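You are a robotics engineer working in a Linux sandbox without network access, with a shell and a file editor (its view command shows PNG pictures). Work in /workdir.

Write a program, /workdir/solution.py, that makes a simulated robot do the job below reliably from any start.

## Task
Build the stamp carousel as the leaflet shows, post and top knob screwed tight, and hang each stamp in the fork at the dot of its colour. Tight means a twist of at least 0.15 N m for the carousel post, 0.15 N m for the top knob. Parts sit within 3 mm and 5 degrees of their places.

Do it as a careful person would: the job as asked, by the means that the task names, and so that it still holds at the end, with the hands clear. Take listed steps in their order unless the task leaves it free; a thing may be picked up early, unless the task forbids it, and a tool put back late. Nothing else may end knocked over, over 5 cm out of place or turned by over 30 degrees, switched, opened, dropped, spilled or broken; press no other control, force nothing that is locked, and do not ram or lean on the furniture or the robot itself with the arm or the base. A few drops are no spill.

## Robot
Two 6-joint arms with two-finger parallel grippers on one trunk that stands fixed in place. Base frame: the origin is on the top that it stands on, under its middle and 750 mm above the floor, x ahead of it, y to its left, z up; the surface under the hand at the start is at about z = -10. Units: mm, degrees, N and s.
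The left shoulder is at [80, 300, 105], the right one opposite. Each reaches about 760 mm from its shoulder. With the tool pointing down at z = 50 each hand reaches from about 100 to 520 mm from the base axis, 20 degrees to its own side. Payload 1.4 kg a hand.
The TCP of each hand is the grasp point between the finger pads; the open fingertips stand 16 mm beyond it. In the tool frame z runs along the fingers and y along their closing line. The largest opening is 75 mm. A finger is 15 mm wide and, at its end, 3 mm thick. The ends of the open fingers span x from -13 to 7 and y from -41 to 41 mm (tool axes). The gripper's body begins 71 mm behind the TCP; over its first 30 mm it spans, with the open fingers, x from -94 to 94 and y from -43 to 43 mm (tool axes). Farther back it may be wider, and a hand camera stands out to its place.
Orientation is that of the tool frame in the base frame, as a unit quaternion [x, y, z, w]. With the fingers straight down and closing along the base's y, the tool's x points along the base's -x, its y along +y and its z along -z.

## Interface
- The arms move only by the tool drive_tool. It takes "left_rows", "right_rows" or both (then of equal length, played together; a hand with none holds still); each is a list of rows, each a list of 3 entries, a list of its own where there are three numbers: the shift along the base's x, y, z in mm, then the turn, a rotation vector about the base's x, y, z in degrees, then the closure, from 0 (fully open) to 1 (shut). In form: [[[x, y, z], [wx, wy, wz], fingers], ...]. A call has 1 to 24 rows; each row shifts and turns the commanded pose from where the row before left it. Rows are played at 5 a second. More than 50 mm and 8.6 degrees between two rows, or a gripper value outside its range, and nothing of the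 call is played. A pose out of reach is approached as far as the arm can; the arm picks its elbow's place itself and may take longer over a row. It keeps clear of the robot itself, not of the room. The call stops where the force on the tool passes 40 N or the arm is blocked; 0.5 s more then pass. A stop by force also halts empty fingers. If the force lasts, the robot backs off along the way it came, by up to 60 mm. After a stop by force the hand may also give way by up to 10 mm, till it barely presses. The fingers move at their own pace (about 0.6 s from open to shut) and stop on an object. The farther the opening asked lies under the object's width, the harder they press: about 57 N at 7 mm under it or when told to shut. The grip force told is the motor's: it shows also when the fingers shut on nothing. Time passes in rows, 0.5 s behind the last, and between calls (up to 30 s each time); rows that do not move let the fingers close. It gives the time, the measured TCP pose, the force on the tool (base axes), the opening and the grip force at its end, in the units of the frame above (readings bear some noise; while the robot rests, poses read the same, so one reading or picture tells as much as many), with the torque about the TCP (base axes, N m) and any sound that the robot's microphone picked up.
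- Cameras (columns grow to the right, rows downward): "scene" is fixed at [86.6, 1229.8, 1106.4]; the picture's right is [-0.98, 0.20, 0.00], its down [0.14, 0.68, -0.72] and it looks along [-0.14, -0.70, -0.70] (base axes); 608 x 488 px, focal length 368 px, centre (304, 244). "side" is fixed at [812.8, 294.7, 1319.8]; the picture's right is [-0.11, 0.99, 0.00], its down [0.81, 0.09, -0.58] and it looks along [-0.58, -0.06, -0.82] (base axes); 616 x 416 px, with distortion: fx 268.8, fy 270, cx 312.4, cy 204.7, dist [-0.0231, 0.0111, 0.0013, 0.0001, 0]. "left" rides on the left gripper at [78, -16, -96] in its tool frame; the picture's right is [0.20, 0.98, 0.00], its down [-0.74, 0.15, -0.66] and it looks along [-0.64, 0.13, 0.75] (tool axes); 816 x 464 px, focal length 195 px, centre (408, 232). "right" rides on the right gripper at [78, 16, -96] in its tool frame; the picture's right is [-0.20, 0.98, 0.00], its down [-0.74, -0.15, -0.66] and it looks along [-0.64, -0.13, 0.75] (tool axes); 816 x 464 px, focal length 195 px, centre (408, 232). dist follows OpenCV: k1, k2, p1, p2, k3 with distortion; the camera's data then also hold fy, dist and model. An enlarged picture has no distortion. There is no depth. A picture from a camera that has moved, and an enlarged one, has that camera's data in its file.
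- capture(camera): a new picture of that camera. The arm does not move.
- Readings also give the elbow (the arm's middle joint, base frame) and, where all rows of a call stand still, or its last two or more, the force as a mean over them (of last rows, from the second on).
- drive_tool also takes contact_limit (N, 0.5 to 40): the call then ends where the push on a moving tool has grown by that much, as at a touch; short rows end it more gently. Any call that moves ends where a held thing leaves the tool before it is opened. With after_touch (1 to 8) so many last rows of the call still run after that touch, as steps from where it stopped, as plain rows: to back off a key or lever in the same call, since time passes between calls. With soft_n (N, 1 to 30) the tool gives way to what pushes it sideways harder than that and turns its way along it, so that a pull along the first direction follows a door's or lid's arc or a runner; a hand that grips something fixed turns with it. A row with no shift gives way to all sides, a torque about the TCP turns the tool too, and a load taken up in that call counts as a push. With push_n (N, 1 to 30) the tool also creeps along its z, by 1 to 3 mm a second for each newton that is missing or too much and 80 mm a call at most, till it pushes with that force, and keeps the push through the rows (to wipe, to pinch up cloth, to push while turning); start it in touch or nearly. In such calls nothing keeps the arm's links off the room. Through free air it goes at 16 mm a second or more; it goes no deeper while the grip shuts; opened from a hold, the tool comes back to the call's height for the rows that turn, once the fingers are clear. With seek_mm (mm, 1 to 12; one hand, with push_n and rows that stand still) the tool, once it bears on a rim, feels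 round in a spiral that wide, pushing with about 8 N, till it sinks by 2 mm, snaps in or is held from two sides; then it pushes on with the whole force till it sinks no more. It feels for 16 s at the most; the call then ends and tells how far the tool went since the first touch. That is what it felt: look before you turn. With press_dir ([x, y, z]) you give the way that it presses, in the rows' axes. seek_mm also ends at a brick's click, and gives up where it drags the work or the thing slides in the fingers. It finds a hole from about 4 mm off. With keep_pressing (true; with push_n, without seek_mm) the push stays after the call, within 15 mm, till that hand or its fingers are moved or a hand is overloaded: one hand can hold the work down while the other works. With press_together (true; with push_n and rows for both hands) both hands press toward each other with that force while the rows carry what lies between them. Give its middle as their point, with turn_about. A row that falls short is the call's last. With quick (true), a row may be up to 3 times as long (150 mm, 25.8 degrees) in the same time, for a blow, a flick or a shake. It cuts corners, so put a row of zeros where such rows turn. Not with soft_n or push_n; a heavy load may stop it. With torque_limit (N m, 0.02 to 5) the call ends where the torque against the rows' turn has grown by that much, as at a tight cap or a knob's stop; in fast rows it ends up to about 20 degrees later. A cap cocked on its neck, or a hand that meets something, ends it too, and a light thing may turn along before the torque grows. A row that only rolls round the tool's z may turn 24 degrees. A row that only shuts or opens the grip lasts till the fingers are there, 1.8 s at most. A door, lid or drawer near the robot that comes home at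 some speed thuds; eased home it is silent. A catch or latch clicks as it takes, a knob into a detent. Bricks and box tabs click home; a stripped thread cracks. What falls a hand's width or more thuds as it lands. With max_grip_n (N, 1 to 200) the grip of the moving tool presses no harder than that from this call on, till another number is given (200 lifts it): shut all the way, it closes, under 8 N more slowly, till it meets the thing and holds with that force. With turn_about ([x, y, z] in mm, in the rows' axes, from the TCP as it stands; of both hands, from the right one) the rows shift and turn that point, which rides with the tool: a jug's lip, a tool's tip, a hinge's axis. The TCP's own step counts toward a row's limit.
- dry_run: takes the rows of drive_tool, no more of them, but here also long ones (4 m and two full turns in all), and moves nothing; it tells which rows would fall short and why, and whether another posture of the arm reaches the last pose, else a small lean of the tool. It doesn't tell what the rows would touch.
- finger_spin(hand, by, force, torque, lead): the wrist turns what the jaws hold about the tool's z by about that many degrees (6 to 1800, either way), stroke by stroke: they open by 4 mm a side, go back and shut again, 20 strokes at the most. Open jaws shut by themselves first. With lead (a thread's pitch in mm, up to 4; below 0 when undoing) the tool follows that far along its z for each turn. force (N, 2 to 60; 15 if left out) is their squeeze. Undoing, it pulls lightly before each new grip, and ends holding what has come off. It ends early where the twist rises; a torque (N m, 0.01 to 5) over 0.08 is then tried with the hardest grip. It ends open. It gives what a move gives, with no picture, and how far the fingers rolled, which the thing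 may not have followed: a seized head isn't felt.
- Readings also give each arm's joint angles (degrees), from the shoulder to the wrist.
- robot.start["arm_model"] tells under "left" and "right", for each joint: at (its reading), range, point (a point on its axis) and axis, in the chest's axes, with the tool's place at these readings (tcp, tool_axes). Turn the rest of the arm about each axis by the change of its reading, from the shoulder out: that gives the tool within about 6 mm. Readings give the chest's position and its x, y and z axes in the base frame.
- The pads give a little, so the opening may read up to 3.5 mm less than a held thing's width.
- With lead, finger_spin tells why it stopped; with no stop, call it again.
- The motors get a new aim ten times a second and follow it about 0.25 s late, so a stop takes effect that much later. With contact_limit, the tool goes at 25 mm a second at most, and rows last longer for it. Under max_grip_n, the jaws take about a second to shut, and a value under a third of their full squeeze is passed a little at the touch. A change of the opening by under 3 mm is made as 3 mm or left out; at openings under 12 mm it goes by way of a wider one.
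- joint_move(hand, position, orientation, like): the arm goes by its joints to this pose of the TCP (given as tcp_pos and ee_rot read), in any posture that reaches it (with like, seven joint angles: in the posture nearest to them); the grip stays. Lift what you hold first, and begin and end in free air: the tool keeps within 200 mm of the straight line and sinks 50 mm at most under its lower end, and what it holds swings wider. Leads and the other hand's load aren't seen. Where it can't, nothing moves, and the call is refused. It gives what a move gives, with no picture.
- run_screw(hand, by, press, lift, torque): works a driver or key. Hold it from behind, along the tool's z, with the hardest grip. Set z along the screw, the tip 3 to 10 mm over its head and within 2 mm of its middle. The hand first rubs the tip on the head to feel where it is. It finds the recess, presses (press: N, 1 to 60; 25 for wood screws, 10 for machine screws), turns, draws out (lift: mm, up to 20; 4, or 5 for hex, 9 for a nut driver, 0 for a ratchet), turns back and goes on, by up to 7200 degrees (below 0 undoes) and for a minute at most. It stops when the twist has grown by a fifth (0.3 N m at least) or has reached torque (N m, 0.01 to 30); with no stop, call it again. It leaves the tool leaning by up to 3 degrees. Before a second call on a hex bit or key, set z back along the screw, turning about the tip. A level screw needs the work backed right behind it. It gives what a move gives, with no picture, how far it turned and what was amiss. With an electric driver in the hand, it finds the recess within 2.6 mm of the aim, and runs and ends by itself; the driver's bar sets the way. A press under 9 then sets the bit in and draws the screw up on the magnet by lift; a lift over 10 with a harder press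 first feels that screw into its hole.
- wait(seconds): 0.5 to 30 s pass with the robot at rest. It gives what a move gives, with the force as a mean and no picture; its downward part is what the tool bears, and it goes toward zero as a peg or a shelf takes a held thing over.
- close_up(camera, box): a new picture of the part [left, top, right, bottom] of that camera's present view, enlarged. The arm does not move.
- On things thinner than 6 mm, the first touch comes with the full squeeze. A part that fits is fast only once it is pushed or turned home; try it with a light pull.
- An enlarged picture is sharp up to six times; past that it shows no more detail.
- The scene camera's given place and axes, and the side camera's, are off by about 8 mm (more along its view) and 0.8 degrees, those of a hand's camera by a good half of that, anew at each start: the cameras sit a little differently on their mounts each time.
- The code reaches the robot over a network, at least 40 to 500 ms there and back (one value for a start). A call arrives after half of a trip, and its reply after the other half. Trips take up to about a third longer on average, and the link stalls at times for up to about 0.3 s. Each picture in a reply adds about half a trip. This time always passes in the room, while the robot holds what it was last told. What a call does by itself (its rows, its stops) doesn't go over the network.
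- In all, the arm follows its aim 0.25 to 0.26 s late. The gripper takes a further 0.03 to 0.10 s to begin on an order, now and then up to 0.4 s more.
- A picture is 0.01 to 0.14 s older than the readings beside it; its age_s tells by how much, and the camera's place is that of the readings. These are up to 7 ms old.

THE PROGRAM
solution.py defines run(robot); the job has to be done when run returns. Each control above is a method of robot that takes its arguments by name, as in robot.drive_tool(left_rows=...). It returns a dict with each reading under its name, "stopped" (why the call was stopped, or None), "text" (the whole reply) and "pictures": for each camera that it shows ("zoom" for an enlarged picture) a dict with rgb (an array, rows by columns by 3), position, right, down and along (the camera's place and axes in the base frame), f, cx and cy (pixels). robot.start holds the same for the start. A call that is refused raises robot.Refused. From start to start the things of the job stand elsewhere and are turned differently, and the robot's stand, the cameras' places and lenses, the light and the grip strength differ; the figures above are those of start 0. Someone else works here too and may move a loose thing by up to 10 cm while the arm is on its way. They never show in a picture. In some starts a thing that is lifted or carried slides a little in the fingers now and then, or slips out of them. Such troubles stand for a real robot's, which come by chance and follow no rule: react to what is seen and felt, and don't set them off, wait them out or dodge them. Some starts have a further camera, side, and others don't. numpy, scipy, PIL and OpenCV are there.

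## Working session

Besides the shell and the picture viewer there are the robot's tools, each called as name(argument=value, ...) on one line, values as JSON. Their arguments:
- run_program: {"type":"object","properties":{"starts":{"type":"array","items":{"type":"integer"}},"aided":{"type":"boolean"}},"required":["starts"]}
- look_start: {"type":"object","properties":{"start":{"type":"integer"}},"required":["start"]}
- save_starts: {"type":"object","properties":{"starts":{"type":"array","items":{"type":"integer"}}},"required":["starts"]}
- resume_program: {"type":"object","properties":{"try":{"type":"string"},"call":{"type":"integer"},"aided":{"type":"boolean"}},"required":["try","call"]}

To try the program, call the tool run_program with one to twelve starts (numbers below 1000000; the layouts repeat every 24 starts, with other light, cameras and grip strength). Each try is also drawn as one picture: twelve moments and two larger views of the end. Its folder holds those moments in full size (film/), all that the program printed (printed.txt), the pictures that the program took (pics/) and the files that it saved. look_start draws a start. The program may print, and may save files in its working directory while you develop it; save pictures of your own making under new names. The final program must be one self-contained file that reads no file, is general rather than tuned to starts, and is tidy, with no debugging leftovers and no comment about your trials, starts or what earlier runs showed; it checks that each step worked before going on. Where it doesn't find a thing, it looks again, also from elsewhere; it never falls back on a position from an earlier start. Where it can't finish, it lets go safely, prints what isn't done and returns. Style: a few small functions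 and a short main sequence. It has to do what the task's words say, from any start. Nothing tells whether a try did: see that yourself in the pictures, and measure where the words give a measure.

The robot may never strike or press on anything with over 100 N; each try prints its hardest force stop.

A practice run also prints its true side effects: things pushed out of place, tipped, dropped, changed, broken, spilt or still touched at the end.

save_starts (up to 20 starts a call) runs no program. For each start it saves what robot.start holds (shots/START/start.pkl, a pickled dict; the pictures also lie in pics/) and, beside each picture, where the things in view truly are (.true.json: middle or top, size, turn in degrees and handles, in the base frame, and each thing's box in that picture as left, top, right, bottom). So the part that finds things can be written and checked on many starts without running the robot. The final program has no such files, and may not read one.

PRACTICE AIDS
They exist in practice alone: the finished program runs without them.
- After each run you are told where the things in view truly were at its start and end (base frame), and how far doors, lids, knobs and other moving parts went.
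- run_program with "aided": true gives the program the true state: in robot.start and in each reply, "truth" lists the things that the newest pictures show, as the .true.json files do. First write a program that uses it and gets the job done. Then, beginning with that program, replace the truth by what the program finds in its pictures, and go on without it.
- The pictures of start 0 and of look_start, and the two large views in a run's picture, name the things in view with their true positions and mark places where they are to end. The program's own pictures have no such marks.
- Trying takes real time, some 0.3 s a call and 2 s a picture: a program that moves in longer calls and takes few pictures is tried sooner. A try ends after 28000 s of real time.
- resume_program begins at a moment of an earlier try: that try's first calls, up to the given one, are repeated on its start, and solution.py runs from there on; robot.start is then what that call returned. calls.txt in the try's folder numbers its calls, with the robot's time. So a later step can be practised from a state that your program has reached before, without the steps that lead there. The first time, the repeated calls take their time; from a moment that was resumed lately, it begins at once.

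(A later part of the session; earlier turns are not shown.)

```bash
cd /workdir; ls runs/049_start354/pics | wc -l;  ls runs/049_start354/pics | grep png | tail -45 | tr '\n' ' '; echo; ls runs/049_start364/pics | grep png | tail -45 | tr '\n' ' '; cat pv.py; cat src/50_survey.py src/55_find.py
```

```text
202
120_zoom.png 129_zoom.png 131_zoom.png 139_zoom.png 141_zoom.png 144_zoom.png 145_zoom.png 148_zoom.png 156_zoom.png 230_zoom.png 231_zoom.png 233_zoom.png 240_zoom.png 242_zoom.png 244_zoom.png 245_zoom.png 248_zoom.png 261_zoom.png 262_zoom.png 265_zoom.png 267_zoom.png 275_zoom.png 286_left.png 288_zoom.png 292_left.png 294_zoom.png 299_left.png 301_zoom.png 305_left.png 307_zoom.png 311_left.png 313_zoom.png 317_left.png 319_zoom.png 323_left.png 325_zoom.png 329_left.png 331_zoom.png 334_left.png 336_zoom.png 338_zoom.png 341_zoom.png 343_zoom.png 347_left.png 349_zoom.png 
156_zoom.png 158_zoom.png 162_zoom.png 165_zoom.png 172_zoom.png 174_zoom.png 183_zoom.png 185_zoom.png 195_zoom.png 198_zoom.png 201_zoom.png 202_zoom.png 205_zoom.png 213_zoom.png 292_zoom.png 293_zoom.png 295_zoom.png 303_zoom.png 305_zoom.png 308_zoom.png 309_zoom.png 312_zoom.png 325_zoom.png 326_zoom.png 329_zoom.png 331_zoom.png 338_zoom.png 350_right.png 355_zoom.png 359_left.png 361_zoom.png 365_left.png 367_zoom.png 371_left.png 373_zoom.png 378_left.png 380_zoom.png 384_left.png 386_zoom.png 390_left.png 392_zoom.png 396_left.png 398_zoom.png 402_left.png 404_zoom.png """pv.py cols width RUN:a-b[,c-d] ... -> /tmp/m.png from the program's own pictures"""
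import sys,glob,os,cv2,numpy as np
from mont import mont
ims,labs=[],[]
for spec in sys.argv[3:]:
    run,rs=spec.split(':');P={int(os.path.basename(p).split('_')[0]):p for p in glob.glob(f'/workdir/runs/{run}/pics/*.png')}
    for r in rs.split(','):
        a,b=(list(map(int,r.split('-')))*2)[:2]
        for k in sorted(P):
            if a<=k<=b: ims.append((255*(cv2.imread(P[k])/255)**.7).astype(np.uint8));labs.append(f"{run.split('start')[1]}:{k}")
mont(ims,'/tmp/m.png',int(sys.argv[1]),int(sys.argv[2]),labs);print(len(ims))
# ---------------------------------------------------------------- survey

# Joint angles for looking round with the left hand drawn in; the right arm mirrors them.
LOOKOUTS = np.array([(0, 5, -5, 85, -20, 20), (5, 0, 10, 75, -30, -100), (-20, -10, 20, 75, -25, -110),
                     (-35, 0, 0, 85, -25, -45), (-50, -10, 5, 80, 20, -25), (-60, -5, 5, 85, 5, -15),
                     (-60, 10, 5, 85, 30, 70), (-25, 0, 10, 75, 25, 85), (-10, -10, 15, 80, -10, 15)], float)
RAISED = LOOKOUTS + (0, -22, -5, 0, 0, 0)
PARKED = np.array([0., -20, 15, 65, 0, 0])


def tour(cell, arm, lookouts):
    """Takes a whole view from each lookout that the arm can get to."""
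    for q in lookouts * (1 if arm.name == "left" else (-1, 1, 1, 1, -1, -1)) + arm.calibration[0]:
        if clearance(cell, arm, q, WIDE_OPEN, cell.bodies(), True) > 14:
            with suppress(NoWay):
                travel(cell, arm, q)
                yield View(arm)


def look_round(cell, arm):
    """Calibrates an arm and its camera's colours on the wheel and the foot. Gives the whole views taken."""
    landmarks = {cell.wheel: spot_wheel, cell.foot: spot_foot}
    loose = [body for body in landmarks if body.T is None]
    views, sightings, fingers = [], [], []
    for lookouts in (LOOKOUTS, RAISED):
        for view in tour(cell, arm, lookouts):
            views.append(view)
            fingers = fingers or sight_fingers(arm)
            sightings += filter(None, [sight_landmark(arm, view, *entry) for entry in landmarks.items()])
            calibrate(arm, fingers, sightings, [body for body in loose if body.T is not None])
        if fingers and len(sightings) > 3 and all(body.T is not None for body in landmarks):
            break
    else:
        raise Trouble("cannot make out the fingers, the wheel and the foot")
    arm.ready, arm.berth = True, PARKED
    for view in views:
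        view.locate()
    grey = apply(cell.wheel.T, circle(Wheel.PLATE * EZ, 56, 9)[0])
    gain = 130 / np.ma.median(colours_at(views, grey), (0, 1)).filled(130)
    arm.balance = arm.balance * gain
    for view in views:
        view.image *= gain
    return views


def colours_at(views, places, screens=()):
    """The colour that each view shows at each place, masked where it shows none."""
    pixels = [view.project(places) for view in views]
    hidden = np.array([sample(view.free, uv) < 2 for view, uv in zip(views, pixels)])
    for view, mask in zip(views, hidden):
        for body in screens:
            mask[~mask] = body.hides(places[~mask], view.eye)
    return np.ma.array([sample(view.image, uv) for view, uv in zip(views, pixels)], mask=np.stack(3 * [hidden], -1))


def find_desk(cell, views):
    """Finds the outline of the wooden top. The two edges with most light behind them lie along walls."""
    places = grid(np.arange(-500, 1300, 12), np.arange(-1200, 1200, 12), [0]).reshape(150, 200, 3)
    colours = np.ma.median(colours_at(views, places), 0).filled(0)
    patches = ndimage.label(ndimage.binary_opening(warmth(colours) > .125, iterations=2))[0]
    wood = patches == np.bincount(patches[patches > 0]).argmax()
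    middle, size, turn = cv2.minAreaRect(places[wood][:, :2].astype(np.float32))
    cell.desk = Board(*size, turned(EZ, turn, (*middle, 0)))
    edges = [cell.desk.T @ turned(EZ, 90 * side) @ pose(size[side % 2] / 2 * EX) for side in range(4)]
    behind = grid((25, 40), np.linspace(-.4, .4, 30) * min(size), [0])
    edges.sort(key=lambda edge: np.percentile(np.r_[0, colours_at(views, apply(edge, behind)).compressed()], 20))
    cell.walls = [Box((0, -2000, 0), (500, 2000, 2000), edge) for edge in edges[2:]]


def find_furnishings(cell, views):
    """Finds the boards and the leaflet, which are laid out along the desk, starting from the wheel."""
    layout = cell.wheel.T @ turned(EZ, 90)
    cell.boards = [Board(230, 270, pose((20, -25, 0))), Board(150, 250, pose((475, -40, 0)))]
    leaflet = Leaflet(turned(EX, 63.3, (260, 150, -BOARD)))
    for body, radius in zip(cell.boards + [leaflet], (50, 100, 130)):
        body.T = layout @ body.T
        best = sorted(views, key=lambda view: -len(view.edges(body)[0]))[:4]
        search(body, best, nudged(body.T, grid(*5 * [[0]], np.arange(-15, 16, 3))), radius, 9)
        fit(body, best, (20, 20, 1, .5, .5, 5), reach=8)
    cell.fixtures.append(leaflet)
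    cell.pegs = [pillar([(4, 0), (4, 12)], T) for T in cell.boards[0].T @ pose([(89, 115, 0), (-18, 26, 0)])]


# ---------------------------------------------------------------- finding the small parts

WOOD = 143, 116, 80
CERTAIN = 1.15


def votes(colours, rgb):
    """The share of the views that show a colour, for each place."""
    shown = ~colours.mask[..., 0]
    return sum(likeness(seen, rgb) * sure for seen, sure in zip(colours.data, shown)) / (shown.sum(0) + 1)


def patches(cell, part, places, own, plain):
    """The places of a grid where a part's colour makes a small patch, best on plain ground; the clearest first."""
    ring = abs(norm(grid(*2 * [np.arange(-5, 6)])) - 5).reshape(11, 11, 1) < .6
    own_round, plain_round = (ndimage.convolve(share, ring / ring.sum()) for share in (own, plain))
    strength = (ndimage.gaussian_filter(own, (1, 1, 0)) - own_round) * (plain_round + .25)
    places, strength = places[strength > .06], strength[strength > .06]
    strength *= np.all([body.room(places) > 2 for body in cell.bodies()], 0)
    strength *= (cell.desk.beside(places) < -10) & (norm((places - cell.foot.middle)[:, :2]) > 18)
    if part.lost_at is not None:
        strength *= np.exp(-norm(places - part.lost_at) / 200)
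    while strength.any():
        place = places[strength.argmax()]
        strength[norm(places - place) < 30] = 0
        if list(resting_poses(cell, part, place)):
            yield place


def resting_poses(cell, part, place):
    """For each way that a part may rest with its colour at a place, the poses that it may be swung to."""
    column = np.linspace(place * (1, 1, 0), place, 50)
    ground = column[np.any([body.room(column) <= 0 for body in cell.bodies()], 0)][-1]
    level = ground[2] <= BOARD + 2 and min(abs(board.beside(place)) for board in cell.boards) > 2.2 * part.radius
    for rest in part.rests:
        rest = laid(part, rest, np.eye(4))
        core, propped = apply(rest, part.core), 0 < lean(rest) < 45
        if core[:, 2].min() - 16 < place[2] - ground[2] < core[:, 2].max() + 20 and not (propped and level):
            span = 360 if lean(rest) else 180 if isinstance(part, Stamp) else 1
            swings = np.arange(0, span, min(12, 600 / part.height))
            yield turned(EZ, swings, ground) @ pose(-core.mean(0) * (1, 1, 0)) @ rest


def likeliest(part, views, poses):
    """The few of the poses that look best in the views, each shifted to where it does."""
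    found = [(search(part, views, [T], 12 + part.height / 4, 3, disagree=2), part.T) for T in poses]
    return [T for _, T in sorted(found, key=itemgetter(0))[-3:]]


def try_pose(part, views, guess, others):
    """Fits a part in each view by itself, from a guess. Gives a score, up to about 2, and the poses.

    Where poses look alike, standing goes before lying, and lying before leaning."""
    scores, poses, tilt = [], [], 4 if lean(guess) > 1 else .7
    for view in views:
        share = track(part, view, [([guess], 11)], (3, 3, 3, tilt, tilt, 8), others)
        scores.append(share + search(part, [view], [part.T], 0, 1, others) - tilt / 40)
        poses.append(part.T)
    return np.mean(scores) - .1 * (1 < lean(guess) < 45), poses[np.argmax(scores)], poses


def label_vote(view, stamp, T):
    """Above zero where a view puts the label on the -y side of a stamp at T, below zero on the other.

    A side that shows neither lettered paper nor plain wood is hidden by something, and tells nothing."""
    stamp.T = T
    facing = unit(apply(inv(T), view.eye) - 10 * EZ)[1]
    strip = apply(T, grid(np.arange(-13, 13, .5), [10.2 * np.sign(facing)], (8, 10, 12)))
    colours = sample(view.image, view.project(strip[view.shows(strip, [stamp])]))
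    if len(colours) < 60:
        return 0
    shade = np.log(colours.mean(1) + 12)
    steps = abs(shade[6:] - shade[:-6])
    paper = np.percentile(steps, 70) > .08 and np.mean(abs(warmth(colours) - .06) < .14) > .5
    wood = np.percentile(steps, 90) < .07 and np.mean(abs(warmth(colours) - .28) < .11) > .8 and abs(facing) > .25
    return facing * (wood - 2 * paper)


def examine(cell, part, place):
    """Looks at a place from several sides. Gives how well the part fits what rests there, and in which pose."""
    ghost, views, others = copy.copy(part), [], cell.loose() + cell.stack(Wheel, Stamp)
    ways, best = list(resting_poses(cell, part, place)), (0, None)
    for arm in islice(viewpoints(cell, place), 6 if isinstance(part, Stamp) else 4):
        views = views[-1:] + [View(arm, place, 50 + 1.3 * part.height)]
        if len(views) < 2:
            continue
        guesses = [T for poses in ways for T in likeliest(ghost, views, poses)]
        score, T, poses = max((try_pose(ghost, views, T, others) for T in guesses), key=itemgetter(0))
        side = sum(map(label_vote, views, 2 * [ghost], poses)) if isinstance(part, Stamp) else 1
        search(ghost, views, [T @ turned(EZ, 180 * (side < 0))], 10, 2, others, np.arange(-8, 9, 2))
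        best = max(best, (score if abs(side) > .2 else min(score, CERTAIN), ghost.T), key=itemgetter(0))
        if not .75 < best[0] <= CERTAIN:
            break
    return best


def find_parts(cell, views):
    """Looks for the small parts whose places are not known; the tall ones first, whose ends look like others."""
    spans = [np.arange(low, high, 5) for low, high in cell.desk.bounds.T[:2].clip(-650, 650)]
    places = apply(cell.desk.T, grid(*spans, (12, 20, 56, 90))).reshape(*map(len, spans), -1, 3)
    places = places if cell.wheel.mounted else places[:, :, :-1]
    colours = colours_at(views, places, cell.stack(Wheel))
    plain = votes(colours, WOOD)
    plain[..., 3:] = .5
    for part in sorted(cell.missing(), key=lambda part: -part.height):
        best = (.95 if np.ptp(part.rgb) > 40 else 1.04), None
        for place in islice(patches(cell, part, places, votes(colours, part.rgb), plain), 6):
            best = max(best, examine(cell, part, place), key=itemgetter(0))
            if best[0] > CERTAIN:
                break
        part.T = best[1]


def survey(cell):
    """Calibrates the arms that are needed, and finds everything on the desk."""
    views = look_round(cell, cell.arms[0])
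    cell.foot.mounted = True
    find_desk(cell, views)
    find_furnishings(cell, views)
    if min(board.T[1, 3] for board in cell.boards) < -150:
        views += look_round(cell, cell.arms[1])
    with suppress(Trouble):
        find_parts(cell, views)
        search_desk(cell)


def search_desk(cell):
    """Looks for missing parts round where they were lost, the carousel and the boards, and from the lookouts."""
    if cell.missing():
        places = [part.lost_at for part in cell.missing() if part.lost_at is not None]
        places += [body.T[:3, 3] for body in [cell.foot] + cell.boards]
        views = [View(arm) for place in places for arm in islice(viewpoints(cell, place), 3)]
        find_parts(cell, views + [view for arm in cell.arms if arm.ready for view in tour(cell, arm, LOOKOUTS[::2])])
```

```bash
cd /workdir && cat src/25_parts.py src/30_view.py
```

```text
# ---------------------------------------------------------------- shapes

# The dots, anticlockwise round the wheel, as they look where its grey is 130.
COLOURS = {"red": (140, 43, 39), "blue": (40, 57, 116), "green": (42, 92, 54), "yellow": (175, 137, 34),
           "purple": (88, 51, 107), "white": (185, 180, 166), "orange": (170, 81, 35), "black": (40, 38, 37)}
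BOARD = 8
PROPPED = pose(turn=20 * heading(np.arange(42, 139, 24)))


class Body:
    """A solid with a pose T. Subclasses give its bounds, edges and distance."""
    T, rgb, leeway, give = None, None, 1, 0

    def hides(self, points, eye):
        start = apply(inv(self.T), points)
        ray = apply(inv(self.T), eye) - start + 1e-9
        walls = (self.bounds[:, None] - start) / ray
        near, far = walls.min(0).max(1).clip(0), walls.max(0).min(1).clip(max=1)
        crossing = far > near
        depths = np.linspace(near[crossing], far[crossing], 40)
        crossing[crossing] = self.holds(start[crossing] + depths[..., None] * ray[crossing]).any(0)
        return crossing

    def holds(self, points):
        return self.distance(points) < -.15

    def room(self, places):
        return self.distance(apply(inv(self.T), places))


class Box(Body):
    def __init__(self, low, high, T=None):
        self.bounds, self.T = np.array([low, high], float), T

    def distance(self, points):
        beyond = np.maximum(self.bounds[0] - points, points - self.bounds[1])
        return norm(beyond.clip(0)) + beyond.max(-1).clip(max=0)

    def edges(self, eye, step):
        corners = grid(*self.bounds.T)
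        return [segments(corners[[i, i | bit]], step) for i in range(8) for bit in (1, 2, 4) if not i & bit]


class Board(Box):
    """A flat top, which the fingertips may come nearer to than to other things."""
    leeway = 4

    def __init__(self, width, length, T=None):
        super().__init__((-width / 2, -length / 2, -900), (width / 2, length / 2, 0), T)

    def edges(self, eye, step):
        return [segments(grid(*self.bounds.T)[[1, 3, 7, 5, 1]], step)]

    def beside(self, places):
        """How far places lie outside its outline; below zero within it."""
        return self.room(places - 400 * EZ)


class Leaflet(Box):
    """A card on a light stand, which a finger may brush. Its z points out of the print."""
    give = 6

    def __init__(self, T):
        super().__init__((-210, 0, -400), (210, 297, 0), T)

    edges = Board.edges


class Balls(Body):
    def __init__(self, centres, radii):
        self.centres, self.radii, self.T = centres, radii, np.eye(4)
        self.bounds = np.array([centres.min(0) - radii.max(), centres.max(0) + radii.max()])

    def distance(self, points):
        return np.min([norm(points - centre) - r for centre, r in zip(self.centres, self.radii)], 0)


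class Group(Body):
    """Parts that move as one with the first of them."""

    def __init__(self, parts):
        self.first, self.bounds = parts[0], parts[0].bounds
        self.places = {part: inv(self.T) @ part.T for part in parts}

    @property
    def T(self):
        return self.first.T

    @T.setter
    def T(self, T):
        for part, place in self.places.items():
            part.T = T @ place

    def hides(self, points, eye):
        return np.any([part.hides(points, eye) for part in self.places], 0)

    def edges(self, eye, step):
        return [(apply(place, points), along @ place[:3, :3].T) for part, place in self.places.items()
                for points, along in part.edges(apply(inv(place), eye), step)]


class Part(Body):
    """A turned part: a profile of (radius, height), where it is pinched, and the tilts it may rest at."""

    def __init__(self, name, profile, bore=0, pinch=0, newtons=.2, rgb=None, rests=()):
        self.name, self.profile, self.bore, self.pinch = name, np.array(profile, float), bore, pinch
        self.rgb, self.rests = rgb, turned(EX, [0, *rests])
        self.radius, self.height = self.profile.max(0)
        self.width = 2 * np.interp(pinch, *self.profile.T[::-1])
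        self.bounds = np.array([[-self.radius, -self.radius, 0], [self.radius, self.radius, self.height]])
        steps = zip(self.profile, self.profile[1:])
        self.bands = [(a, b) for a, b in steps if b[1] - a[1] > max(3, abs(b[0] - a[0]))]
        self.newtons, self.in_hand, self.lost_at, self.mounted, self.done = newtons, None, None, False, False

    @property
    def middle(self):
        return apply(self.T, self.height / 2 * EZ)

    def lose(self):
        if self.T is not None:
            self.T, self.lost_at, self.mounted, self.done = None, self.middle * (1, 1, 0), False, False

    @cached_property
    def outline(self):
        return np.unique(joined(Part.edges(self, 99 * EX, 20) + self.edges(99 * EX, 20))[0], axis=0)

    @cached_property
    def core(self):
        """Points that show the part's colour from any side."""
        heights = np.linspace(self.profile[0, 1], self.height, 12)[1:-1]
        radii = .7 * np.interp(heights, *self.profile.T[::-1])
        return np.vstack([z * EZ + r * heading(np.arange(0, 360, 600 / r)) for z, r in zip(heights, radii)])

    def distance(self, points):
        out, up = norm(points[..., :2]), points[..., 2]
        beyond = [(out - max(a[0], b[0]), np.maximum(a[1] - up, up - b[1])) for a, b in self.bands]
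        return np.min([np.hypot(r.clip(0), z.clip(0)) + np.maximum(r, z).clip(max=0) for r, z in beyond], 0)

    def holds(self, points):
        out, up = norm(points[..., :2]), points[..., 2]
        wall = np.minimum(*(np.interp(up + d, *self.profile.T[::-1], 0, 0) for d in (-.15, .15)))
        return (out < wall - .15) & (out >= 1.04 * self.bore)

    def edges(self, eye, step):
        rims = [p for p in self.profile if p[0]] + [(self.bore, z) for z in (0, self.height) if self.bore]
        found = [circle(z * EZ, r, step) for r, z in rims]
        for (r0, z0), (r1, z1) in self.bands:
            facing = (r0 + (r1 - r0) * (eye[2] - z0) / (z1 - z0)) / (norm(eye[:2]) + 1e-9)
            if r1 and abs(facing) < 1:
                for side in heading(bearing(eye) + np.degrees(np.arccos(facing)) * np.array([-1, 1])):
                    found.append(segments([r0 * side + z0 * EZ, r1 * side + z1 * EZ], step))
        return found


class Stamp(Part):
    CHIN, block = 45.5, Box((-20, -10, 3), (20, 10, 17.2))

    def __init__(self, colour):
        handle = [(7.35, 17.2), (4.5, 22), (4.5, self.CHIN), (11.5, self.CHIN), (11.5, 57.6), (0, 60)]
        super().__init__(colour + " stamp", handle, pinch=56, rgb=COLOURS[colour], rests=(78, 88, 97))
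        self.colour, self.radius = colour, 23
        self.rests = np.vstack([self.rests, turned(EY, [84, 93, 102, 111]), PROPPED])
        self.bounds[:, 0], self.head = (-20, 20), Part(self.name, handle[3:], rgb=self.rgb)

    def distance(self, points):
        return np.minimum(super().distance(points), self.block.distance(points))

    def holds(self, points):
        return super().holds(points) | self.block.holds(points)

    def edges(self, eye, step):
        return super().edges(eye, step) + self.block.edges(eye, step)


class Wheel(Part):
    """Fork k points along 45 k degrees; COLOURS lists the dots in that order."""
    PLATE, DOT_RING, SLOT_END, SLOT_HALF = 4, 43, 62.8, 5.28

    def __init__(self):
        super().__init__("wheel", [(89.3, 0), (89.3, 4), (13.95, 4), (13.95, 18.85)], bore=4.2, pinch=13, newtons=2.3)

    def holds(self, points):
        across = heading((bearing(points) + 22.5) % 45 - 22.5) * norm(points[..., :2])[..., None]
        return super().holds(points) & ((across[..., 0] < self.SLOT_END) | (abs(across[..., 1]) > self.SLOT_HALF))

    def edges(self, eye, step):
        found = [circle(self.height * EZ, r, step) for r in (self.bore, self.width / 2)]
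        rim = self.radius * heading(np.linspace(6, 39, 5))
        slot = np.array([(self.SLOT_END, self.SLOT_HALF, 0), (82.5, self.SLOT_HALF, 0)])
        points, along = joined([circle(self.DOT_RING * EX, 7.9, step), segments(rim - self.PLATE * EZ, step),
                                segments(np.vstack([slot[::-1] * (1, -1, 1), slot, rim]), step)])
        return found + [(apply(T, points + self.PLATE * EZ), apply(T, along)) for T in turned(EZ, 45 * np.arange(8))]


def make_parts():
    post = [(13.1, 0), (13.1, 14), (8, 17), (8, 52), (4, 52), (4, 91.9), (2.9, 91.9), (2.9, 100.5), (2, 101.3)]
    knob = [(8.9, 0), (8.9, 12), (15.3, 12), (15, 22.2), (0, 25)]
    parts = [Part("foot", [(60, .3), (60, 12), (3, 16), (3, 26.9), (2.1, 27.8)]),
             Part("post", post, pinch=38, newtons=1.3, rgb=(92, 90, 85), rests=(91, 97)),
             Part("collar", [(12, 0), (12, 11)], bore=4.3, pinch=7.5, rgb=(95, 74, 27), rests=(32, 90)),
             Wheel(),
             Part("spacer", [(11, 0), (11, 9.4)], bore=4.3, pinch=7, rgb=(180, 174, 163), rests=(32, 90)),
             Part("knob", knob, pinch=17, rgb=(45, 44, 44), rests=(25, 62, 90, 170)),
             *map(Stamp, COLOURS)]
    return {part.name: part for part in parts}


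# ---------------------------------------------------------------- pictures

# Cuts through a finger, in the tool's frame: z, back x, front x, thickness.
FINGER = np.array([(16, -5.7, 5.7, 2.8), (-10.8, -30, 5.8, 7.6), (-22, -42, 6, 12.1), (-64, -94, 7, 31)])


def hand_blocks(gap):
    """Convex point sets that cover the hand as its own camera sees it."""
    blocks = [grid((-100, 7), (-50, 50), (-67, -120))]
    for side in (-1, 1):
        cuts = [grid((back - m, front + m), side * (gap / 2 + np.array([-m, thick + m])), [z + m])
                for (z, back, front, thick), m in zip(FINGER, (.6, .8, 1.2, 2.5))]
        blocks += [np.vstack(pair) for pair in zip(cuts, cuts[1:])]
    return blocks


def sample(image, uv):
    """The image's values at pixel positions; zero outside it."""
    flat = np.clip(uv, -9, 3e4).reshape(-1, 2).astype(np.float32)
    out = cv2.remap(image, np.resize(flat, (len(flat) // 512 + 1, 512, 2)), None, cv2.INTER_LINEAR)
    return out.reshape((-1,) + image.shape[2:])[:len(flat)].reshape(uv.shape[:-1] + image.shape[2:])


def likeness(colours, rgb):
    """How well colours match a given one, from 0 to 1, allowing for shade."""
    mix = np.float32([(1 / 3, 1, 0), (1 / 3, -1, 1), (1 / 3, 0, -1)])
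    wanted = np.log(np.float32(rgb) + 12) @ mix
    allowed = np.float32([.45, *.1 + .25 * abs(wanted[1:])])
    return np.exp(-norm((np.log(colours + 12) @ mix - wanted) / allowed) ** 2 / 2)


class View:
    """A new picture from a hand's camera, enlarged to a span in mm round a point if one is given."""

    def __init__(self, arm, point=None, span=None):
        if point is None:
            picture = arm.robot.capture(camera=arm.name)["pictures"][arm.name]
        else:
            picture = arm.robot.close_up(camera=arm.name, box=self.box(arm, point, span))["pictures"]["zoom"]
        self.f, self.centre = picture["f"], np.array([picture["cx"], picture["cy"]]) - .5
        self.arm, self.state, self.gap = arm, (arm.motors, arm.play), arm.gap
        self.image = cv2.GaussianBlur(np.float32(picture["rgb"] * arm.balance), (0, 0), 1.0)
        self.locate()

    @staticmethod
    def box(arm, point, span):
        whole = arm.robot.start["pictures"][arm.name]
        size, v = np.array(whole["rgb"].shape[1::-1]), apply(inv(arm.tool @ arm.camera), point)
        depth = max(v[2], 1)
        half = size / 2 * np.clip(whole["f"] * span * norm(v) / depth ** 2 / size[1], 1 / 6, 1)
        middle = np.clip(whole["f"] * v[:2] / depth + (whole["cx"], whole["cy"]), half, size - half)
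        return np.r_[middle - half, middle + half].round().astype(int).tolist()

    def locate(self):
        """Places the camera by the arm's present calibration, and masks the hand."""
        self.tool = self.arm.tool_at(*self.state)
        self.T = self.tool @ self.arm.camera
        self.eye = self.T[:3, 3]
        self.free = np.pad(np.full(np.array(self.image.shape[:2]) - 6, 2, np.uint8), 3)
        for block in hand_blocks(self.gap):
            outline = self.project(apply(self.tool, block)).clip(-3e4, 3e4).astype(np.int32)
            cv2.fillConvexPoly(self.free, cv2.convexHull(outline), 1)

    def project(self, points):
        v = (points - self.eye) @ self.T[:3, :3]
        return self.centre + self.f * v[..., :2] / np.maximum(v[..., 2:], .01)

    def scale(self, point):
        """Pixels to the millimetre at a point."""
        return self.f / max((point - self.eye) @ self.T[:3, 2], 30)

    def open_at(self, points, uv):
        """Whether the hand leaves points in sight at the given pixels."""
        points, eye = apply(inv(self.tool), points), apply(inv(self.tool), self.eye)
        exits = points + (eye - points) * (5 - points[..., :1]) / (eye[0] - points[..., :1] + 1e-9)
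        between = (np.maximum(abs(points), abs(exits))[..., 1] < self.gap / 2 + 1) & (exits[..., 2] > -60)
        return sample(self.free, uv) > ((points[..., 0] < 8) & ~between)

    def shows(self, points, bodies=()):
        shown = self.open_at(points, self.project(points))
        for body in bodies:
            shown[shown] = ~body.hides(points[shown], self.eye)
        return shown

    def edges(self, body, others=()):
        """The points of a body's edges that should be in sight, with their directions."""
        step = max(6 / self.scale(body.T[:3, 3]), norm(body.bounds[1] - body.bounds[0]) / 120)
        points, along = joined(body.edges(apply(inv(body.T), self.eye), step))
        points, along = apply(body.T, points), along @ body.T[:3, :3].T
        shown = self.shows(points, {body, *others})
        return points[shown], along[shown]

    def trace(self, points, along):
        """Where edge points fall in the picture, and their normals there."""
        uv = self.project(points)
        return uv, unit(self.project(points + .1 * along) - uv)[:, ::-1] * [1, -1]

    def contrast(self, body, shifts, blur, others=()):
        """For each shift of a body, how well its edges stand out within blur (mm)."""
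        points, along = (column[::len(column) // 120 + 1] for column in self.edges(body, others))
        across = self.trace(points, along)[1] * max(1.5, blur * self.scale(body.T[:3, 3]))
        uv = self.project(points + shifts[:, None])
        a, b = sample(self.image, uv + across), sample(self.image, uv - across)
        free = self.open_at(points, uv + across) & self.open_at(points, uv - across)
        step = (a - b) / ((a + b).mean(-1, keepdims=True) / 2 + 25) * free[..., None]
        step /= np.hypot(norm(step), .25)[..., None]
        return np.sqrt((step[:, 1:] * step[:, :-1]).sum(-1).clip(0)).sum(1) / (len(points) + 8)

    def tint(self, body, shifts):
        """For each shift of a body, how much of it shows its own colour."""
        if body.rgb is None:
            return 0
        points = apply(body.T, body.core)
        uv = self.project(points + shifts[:, None])
        return (likeness(sample(self.image, uv), body.rgb) * self.open_at(points, uv)).mean(1)

    def match(self, points, along, origin, reach):
        """Seeks each point's edge within reach (pixels) along its normal.

        Gives the offsets, how clear each edge is, and how the offsets answer to a twist about origin."""
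        uv, normal = self.trace(points, along)
        k = np.arange(-reach - 1, reach + 1.01, .5)
        line, aside = uv[:, None] + k[:, None] * normal[:, None], normal[:, None, ::-1] * [1, -1]
        colour = sum(sample(self.image, line + a * aside) for a in (-2, 0, 2)) / 3
        slope = norm(colour[:, 2:] - colour[:, :-2]) / (colour.mean((1, 2))[:, None] + 25)
        a, b, c = slope[:, :-2], slope[:, 1:-1], slope[:, 2:]
        merit = b * (b >= a) * (b >= c) * np.exp(-(k[2:-2] / reach) ** 2) * self.open_at(points[:, None], line[:, 2:-2])
        best = np.arange(len(uv)), merit.argmax(1)
        a, b, c = a[best], b[best], c[best]
        offset = k[2:-2][best[1]] + .5 * np.clip(.5 * (a - c) / (a - 2 * b + c - 1e-9), -1, 1)
        pull = 10 * np.stack([((self.project(points + .1 * axis) - uv) * normal).sum(1) for axis in AXES], 1)
        return (offset, np.clip(b / .03, 0, 1) ** 2 * (merit[best] > 0),
                np.c_[pull, np.radians(np.cross(points - origin, pull))])


def robust_step(matches, sofar, prior):
    """The twist that best meets the matched edges, and their information on it."""
    offset, clear, slope, noise = (np.concatenate(column) for column in zip(*matches))
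    step = np.zeros(6)
    for widen in (3, 2, 1.5, 1, 1):
        trust = clear / noise ** 2 / (1 + ((offset - slope @ step) / (widen * noise)) ** 2) / 6
        information = slope.T * trust @ slope
        step = np.linalg.solve(information + prior, slope.T @ (trust * offset) - prior @ sofar)
    met = (abs(offset - slope @ step) < 1.5 * noise) * clear
    return step, information, met.sum() / (len(met) + 8)


def fit(body, views, spread, others=(), reach=3., frame=np.eye(4)):
    """Moves a body onto its edges in the views; spread is the doubt in its pose along the frame's axes.

    Gives the share of the edges that were met, and the information on the pose."""
    start, axes = body.T, np.kron(np.eye(2), frame[:3, :3]) / spread
    for mm in np.r_[np.geomspace(reach, .5, 5), .5]:
        origin, matches = body.T[:3, 3], []
        for view in views:
            pixels = np.clip(mm * view.scale(origin), 2, 30)
            points, along = view.edges(body, others)
            matches.append((*view.match(points, along, origin, pixels), np.full(len(points), pixels / 4)))
        step, information, share = robust_step(matches, twist_between(start, body.T), axes @ axes.T)
        body.T = nudged(body.T, step)
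    return share, information


def search(body, views, poses, radius, step, others=(), heights=(0,), axes=AXES, disagree=0):
    """Puts the body at the one of the poses, shifted within radius, where it stands out best. Gives that score.

    The views may disagree on the shift by some steps."""
    span = step * np.arange(-(radius // step), radius // step + 1)
    shifts, scores = grid(span, span, heights) @ axes, []
    for body.T in poses:
        seen = [view.contrast(body, shifts, .6 * step, others) + view.tint(body, shifts) / 2 for view in views]
        seen = np.reshape(seen, (len(views), len(span), len(span), -1))
        for _ in range(disagree):
            seen = .05 * seen + .95 * ndimage.maximum_filter(seen, (1, 3, 3, 1))
        scores.append(seen.mean(0).ravel())
    which, shift = np.unravel_index(np.argmax(scores), np.shape(scores))
    body.T = pose(shifts[shift]) @ poses[which]
    return np.max(scores)


def track(body, view, stages, spread, others=(), frame=np.eye(4), heights=(0,)):
    """Fits a body, searching ever wider sets of poses till it fits well. Gives the share of its edges met."""
    best = -1, body.T
    for poses, radius in stages:
        search(body, [view], poses, radius, max(1.3, radius / 7), others, heights, frame[:3, :3].T)
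        share = fit(body, [view], spread, others, 2.5, frame)[0]
        if share > best[0] + .06:
            best = share, body.T
        if share > .6:
            break
    share, body.T = best
    return share
```

```bash
cd /workdir && cat src/35_calib.py; python3 pv.py 3 600 049_start354:261-301
```

```text
# ---------------------------------------------------------------- calibration

class Fingers(Box):
    """The outline of the open fingers, which ties the camera to the tool."""

    def __init__(self, view):
        super().__init__((-25, -50, -22), (6, 50, 16), view.tool)
        self.outline = np.array([(-24.3, .3, -5), (-5.7, 0, 16), (5.7, 0, 16), (5.7, 2.8, 16),
                                 (5.75, 7.6, -10.8), (5.9, 12.1, -22)]) + view.gap / 2 * EY

    def holds(self, points):
        return np.zeros(points.shape[:-1], bool)

    def edges(self, eye, step):
        return [segments(self.outline * (1, side, 1), step) for side in (-1, 1)]


class Sighting:
    """A fitted pose as the camera saw it, with weights for how sure each direction is."""

    def __init__(self, view, body, information, floor):
        self.body, self.state, self.seen = body, view.state, inv(view.T) @ body.T
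        into_camera = np.kron(np.eye(2), view.T[:3, :3].T)
        doubt = into_camera @ inv(information + 1e-6 * np.eye(6)) @ into_camera.T
        self.weights = inv(np.linalg.cholesky(doubt + np.diag(np.repeat(floor, 3) ** 2)))

    def misfit(self, expected):
        return self.weights @ twist_between(self.seen, expected)


def calibrate(arm, fingers, sightings, loose):
    """Finds the arm's errors, and the places of the loose landmarks, that explain the sightings."""
    states = [np.array(column) for column in zip(*(s.state for s in sightings))]
    starts = [body.T for body in loose]

    def misfits(x):
        arm.calibration = USUAL + SPREAD * x[:30].reshape(5, 6)
        for body, start, (dx, dy, turn) in zip(loose, starts, x[30:].reshape(-1, 3)):
            body.T = nudged(start, np.array([dx, dy, 0, 0, 0, turn * isinstance(body, Wheel)]))
        from_cameras = inv(arm.tool_at(*states) @ arm.camera) if sightings else []
        misses = [s.misfit(T @ s.body.T) for s, T in zip(sightings, from_cameras)]
        return np.concatenate([x[:30], x[30:] / 50, *(s.misfit(inv(arm.camera)) for s in fingers),
                               *(miss / (1 + miss @ miss / 15) ** .35 for miss in misses)])

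    guess = np.r_[((arm.calibration - USUAL) / (SPREAD + 1e-9)).ravel(), np.zeros(3 * len(loose))]
    misfits(least_squares(misfits, guess + 1e-3, ftol=1e-3, max_nfev=25, x_scale=1e3).x)


def sight_fingers(arm):
    """A list with a sighting of the hand's own fingers, if both can be made out."""
    view = View(arm, apply(arm.tool, (0, 0, 2)), 70)
    view.free[3:-3, 3:-3] = 2
    fingers = Fingers(view)
    search(fingers, [view], [view.tool], 24, 1.6, heights=np.arange(-24, 25, 2))
    share, information = fit(fingers, [view], (5, 5, 5, .5, .5, .5), reach=2)
    return [Sighting(view, fingers, information, (.1, .05))] if share > .75 else []


def warmth(rgb):
    return (rgb[..., 0] - rgb[..., 2]) / (rgb[..., 0] + rgb[..., 2] + 30)


def spot_wheel(wheel, view, places):
    """Puts the wheel at the place where its ring of dots shows best. Gives a score up to 1."""
    places = places[view.shows(places) | view.shows(places + 30 * EX) | view.shows(places + 30 * EY)]
    if not len(places):
        return 0
    rings = [Wheel.PLATE * EZ + Wheel.DOT_RING * heading(9 * np.arange(40) + ahead) for ahead in (0, 22.5)]
    dots, between = (sample(view.image, view.project(places[:, None] + ring)) for ring in rings)
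    ratio = np.log((dots + 12) / (between + 12))
    scores = sum(np.roll((1 - norm(ratio - np.log((np.float32(rgb) + 12) / 142))).clip(0), -5 * k, 1)
                 for k, rgb in enumerate(COLOURS.values())) / 8
    place, turn = np.unravel_index(scores.argmax(), scores.shape)
    wheel.T = turned(EZ, 9 * turn, places[place])
    return scores.max()


def spot_foot(foot, view, places):
    """Puts the foot at the place where a grey disc shows best on the wood. Gives a score up to 1."""
    places = places[norm(places[:, :2]) > 130]
    rings = [view.project(places[:, None] + 7 * EZ + r * heading(15 * np.arange(24))) for r in (25, 52, 72)]
    core, inner, outer = (warmth(sample(view.image, ring)) for ring in rings)
    steps = np.clip((outer - np.maximum(core, inner)) / .18, -1, 1)
    scores = (steps * (sample(view.free, rings[1]) > 1) * (sample(view.free, rings[2]) > 1)).mean(1)
    foot.T = pose(places[scores > scores.max() - .04].mean(0))
    return scores.max()


def sight_landmark(arm, whole, body, spot):
    """Finds the wheel or the foot in a whole view and measures it in an enlarged one."""
    known, level = body.T, BOARD if spot is spot_wheel else 0
    if known is None:
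        places = grid(np.arange(120, 760, 5), np.arange(-330, 560, 5), [level])
    else:
        places = known[:3, 3] + grid(np.arange(-50, 51, 4), np.arange(-50, 51, 4), [0])
    sighting = None
    if spot(body, whole, places) > .4 and whole.shows(circle(body.T[:3, 3], 55, 15)[0]).mean() > .7:
        view = View(arm, body.T[:3, 3], 2 * body.radius + 40)
        search(body, [view], [body.T], 18, 3, heights=np.arange(-20, 21, 5))
        share, information = fit(body, [view], (30, 30, 30, 6, 6, 6 if level else .01), reach=4)
        if share > .45:
            sighting = Sighting(view, body, information, (.5, .15))
            if known is None:
                known = turned(EZ, bearing(body.T[:3, 0]), (*body.T[:2, 3], level))
    body.T = known
    return sighting


11
```

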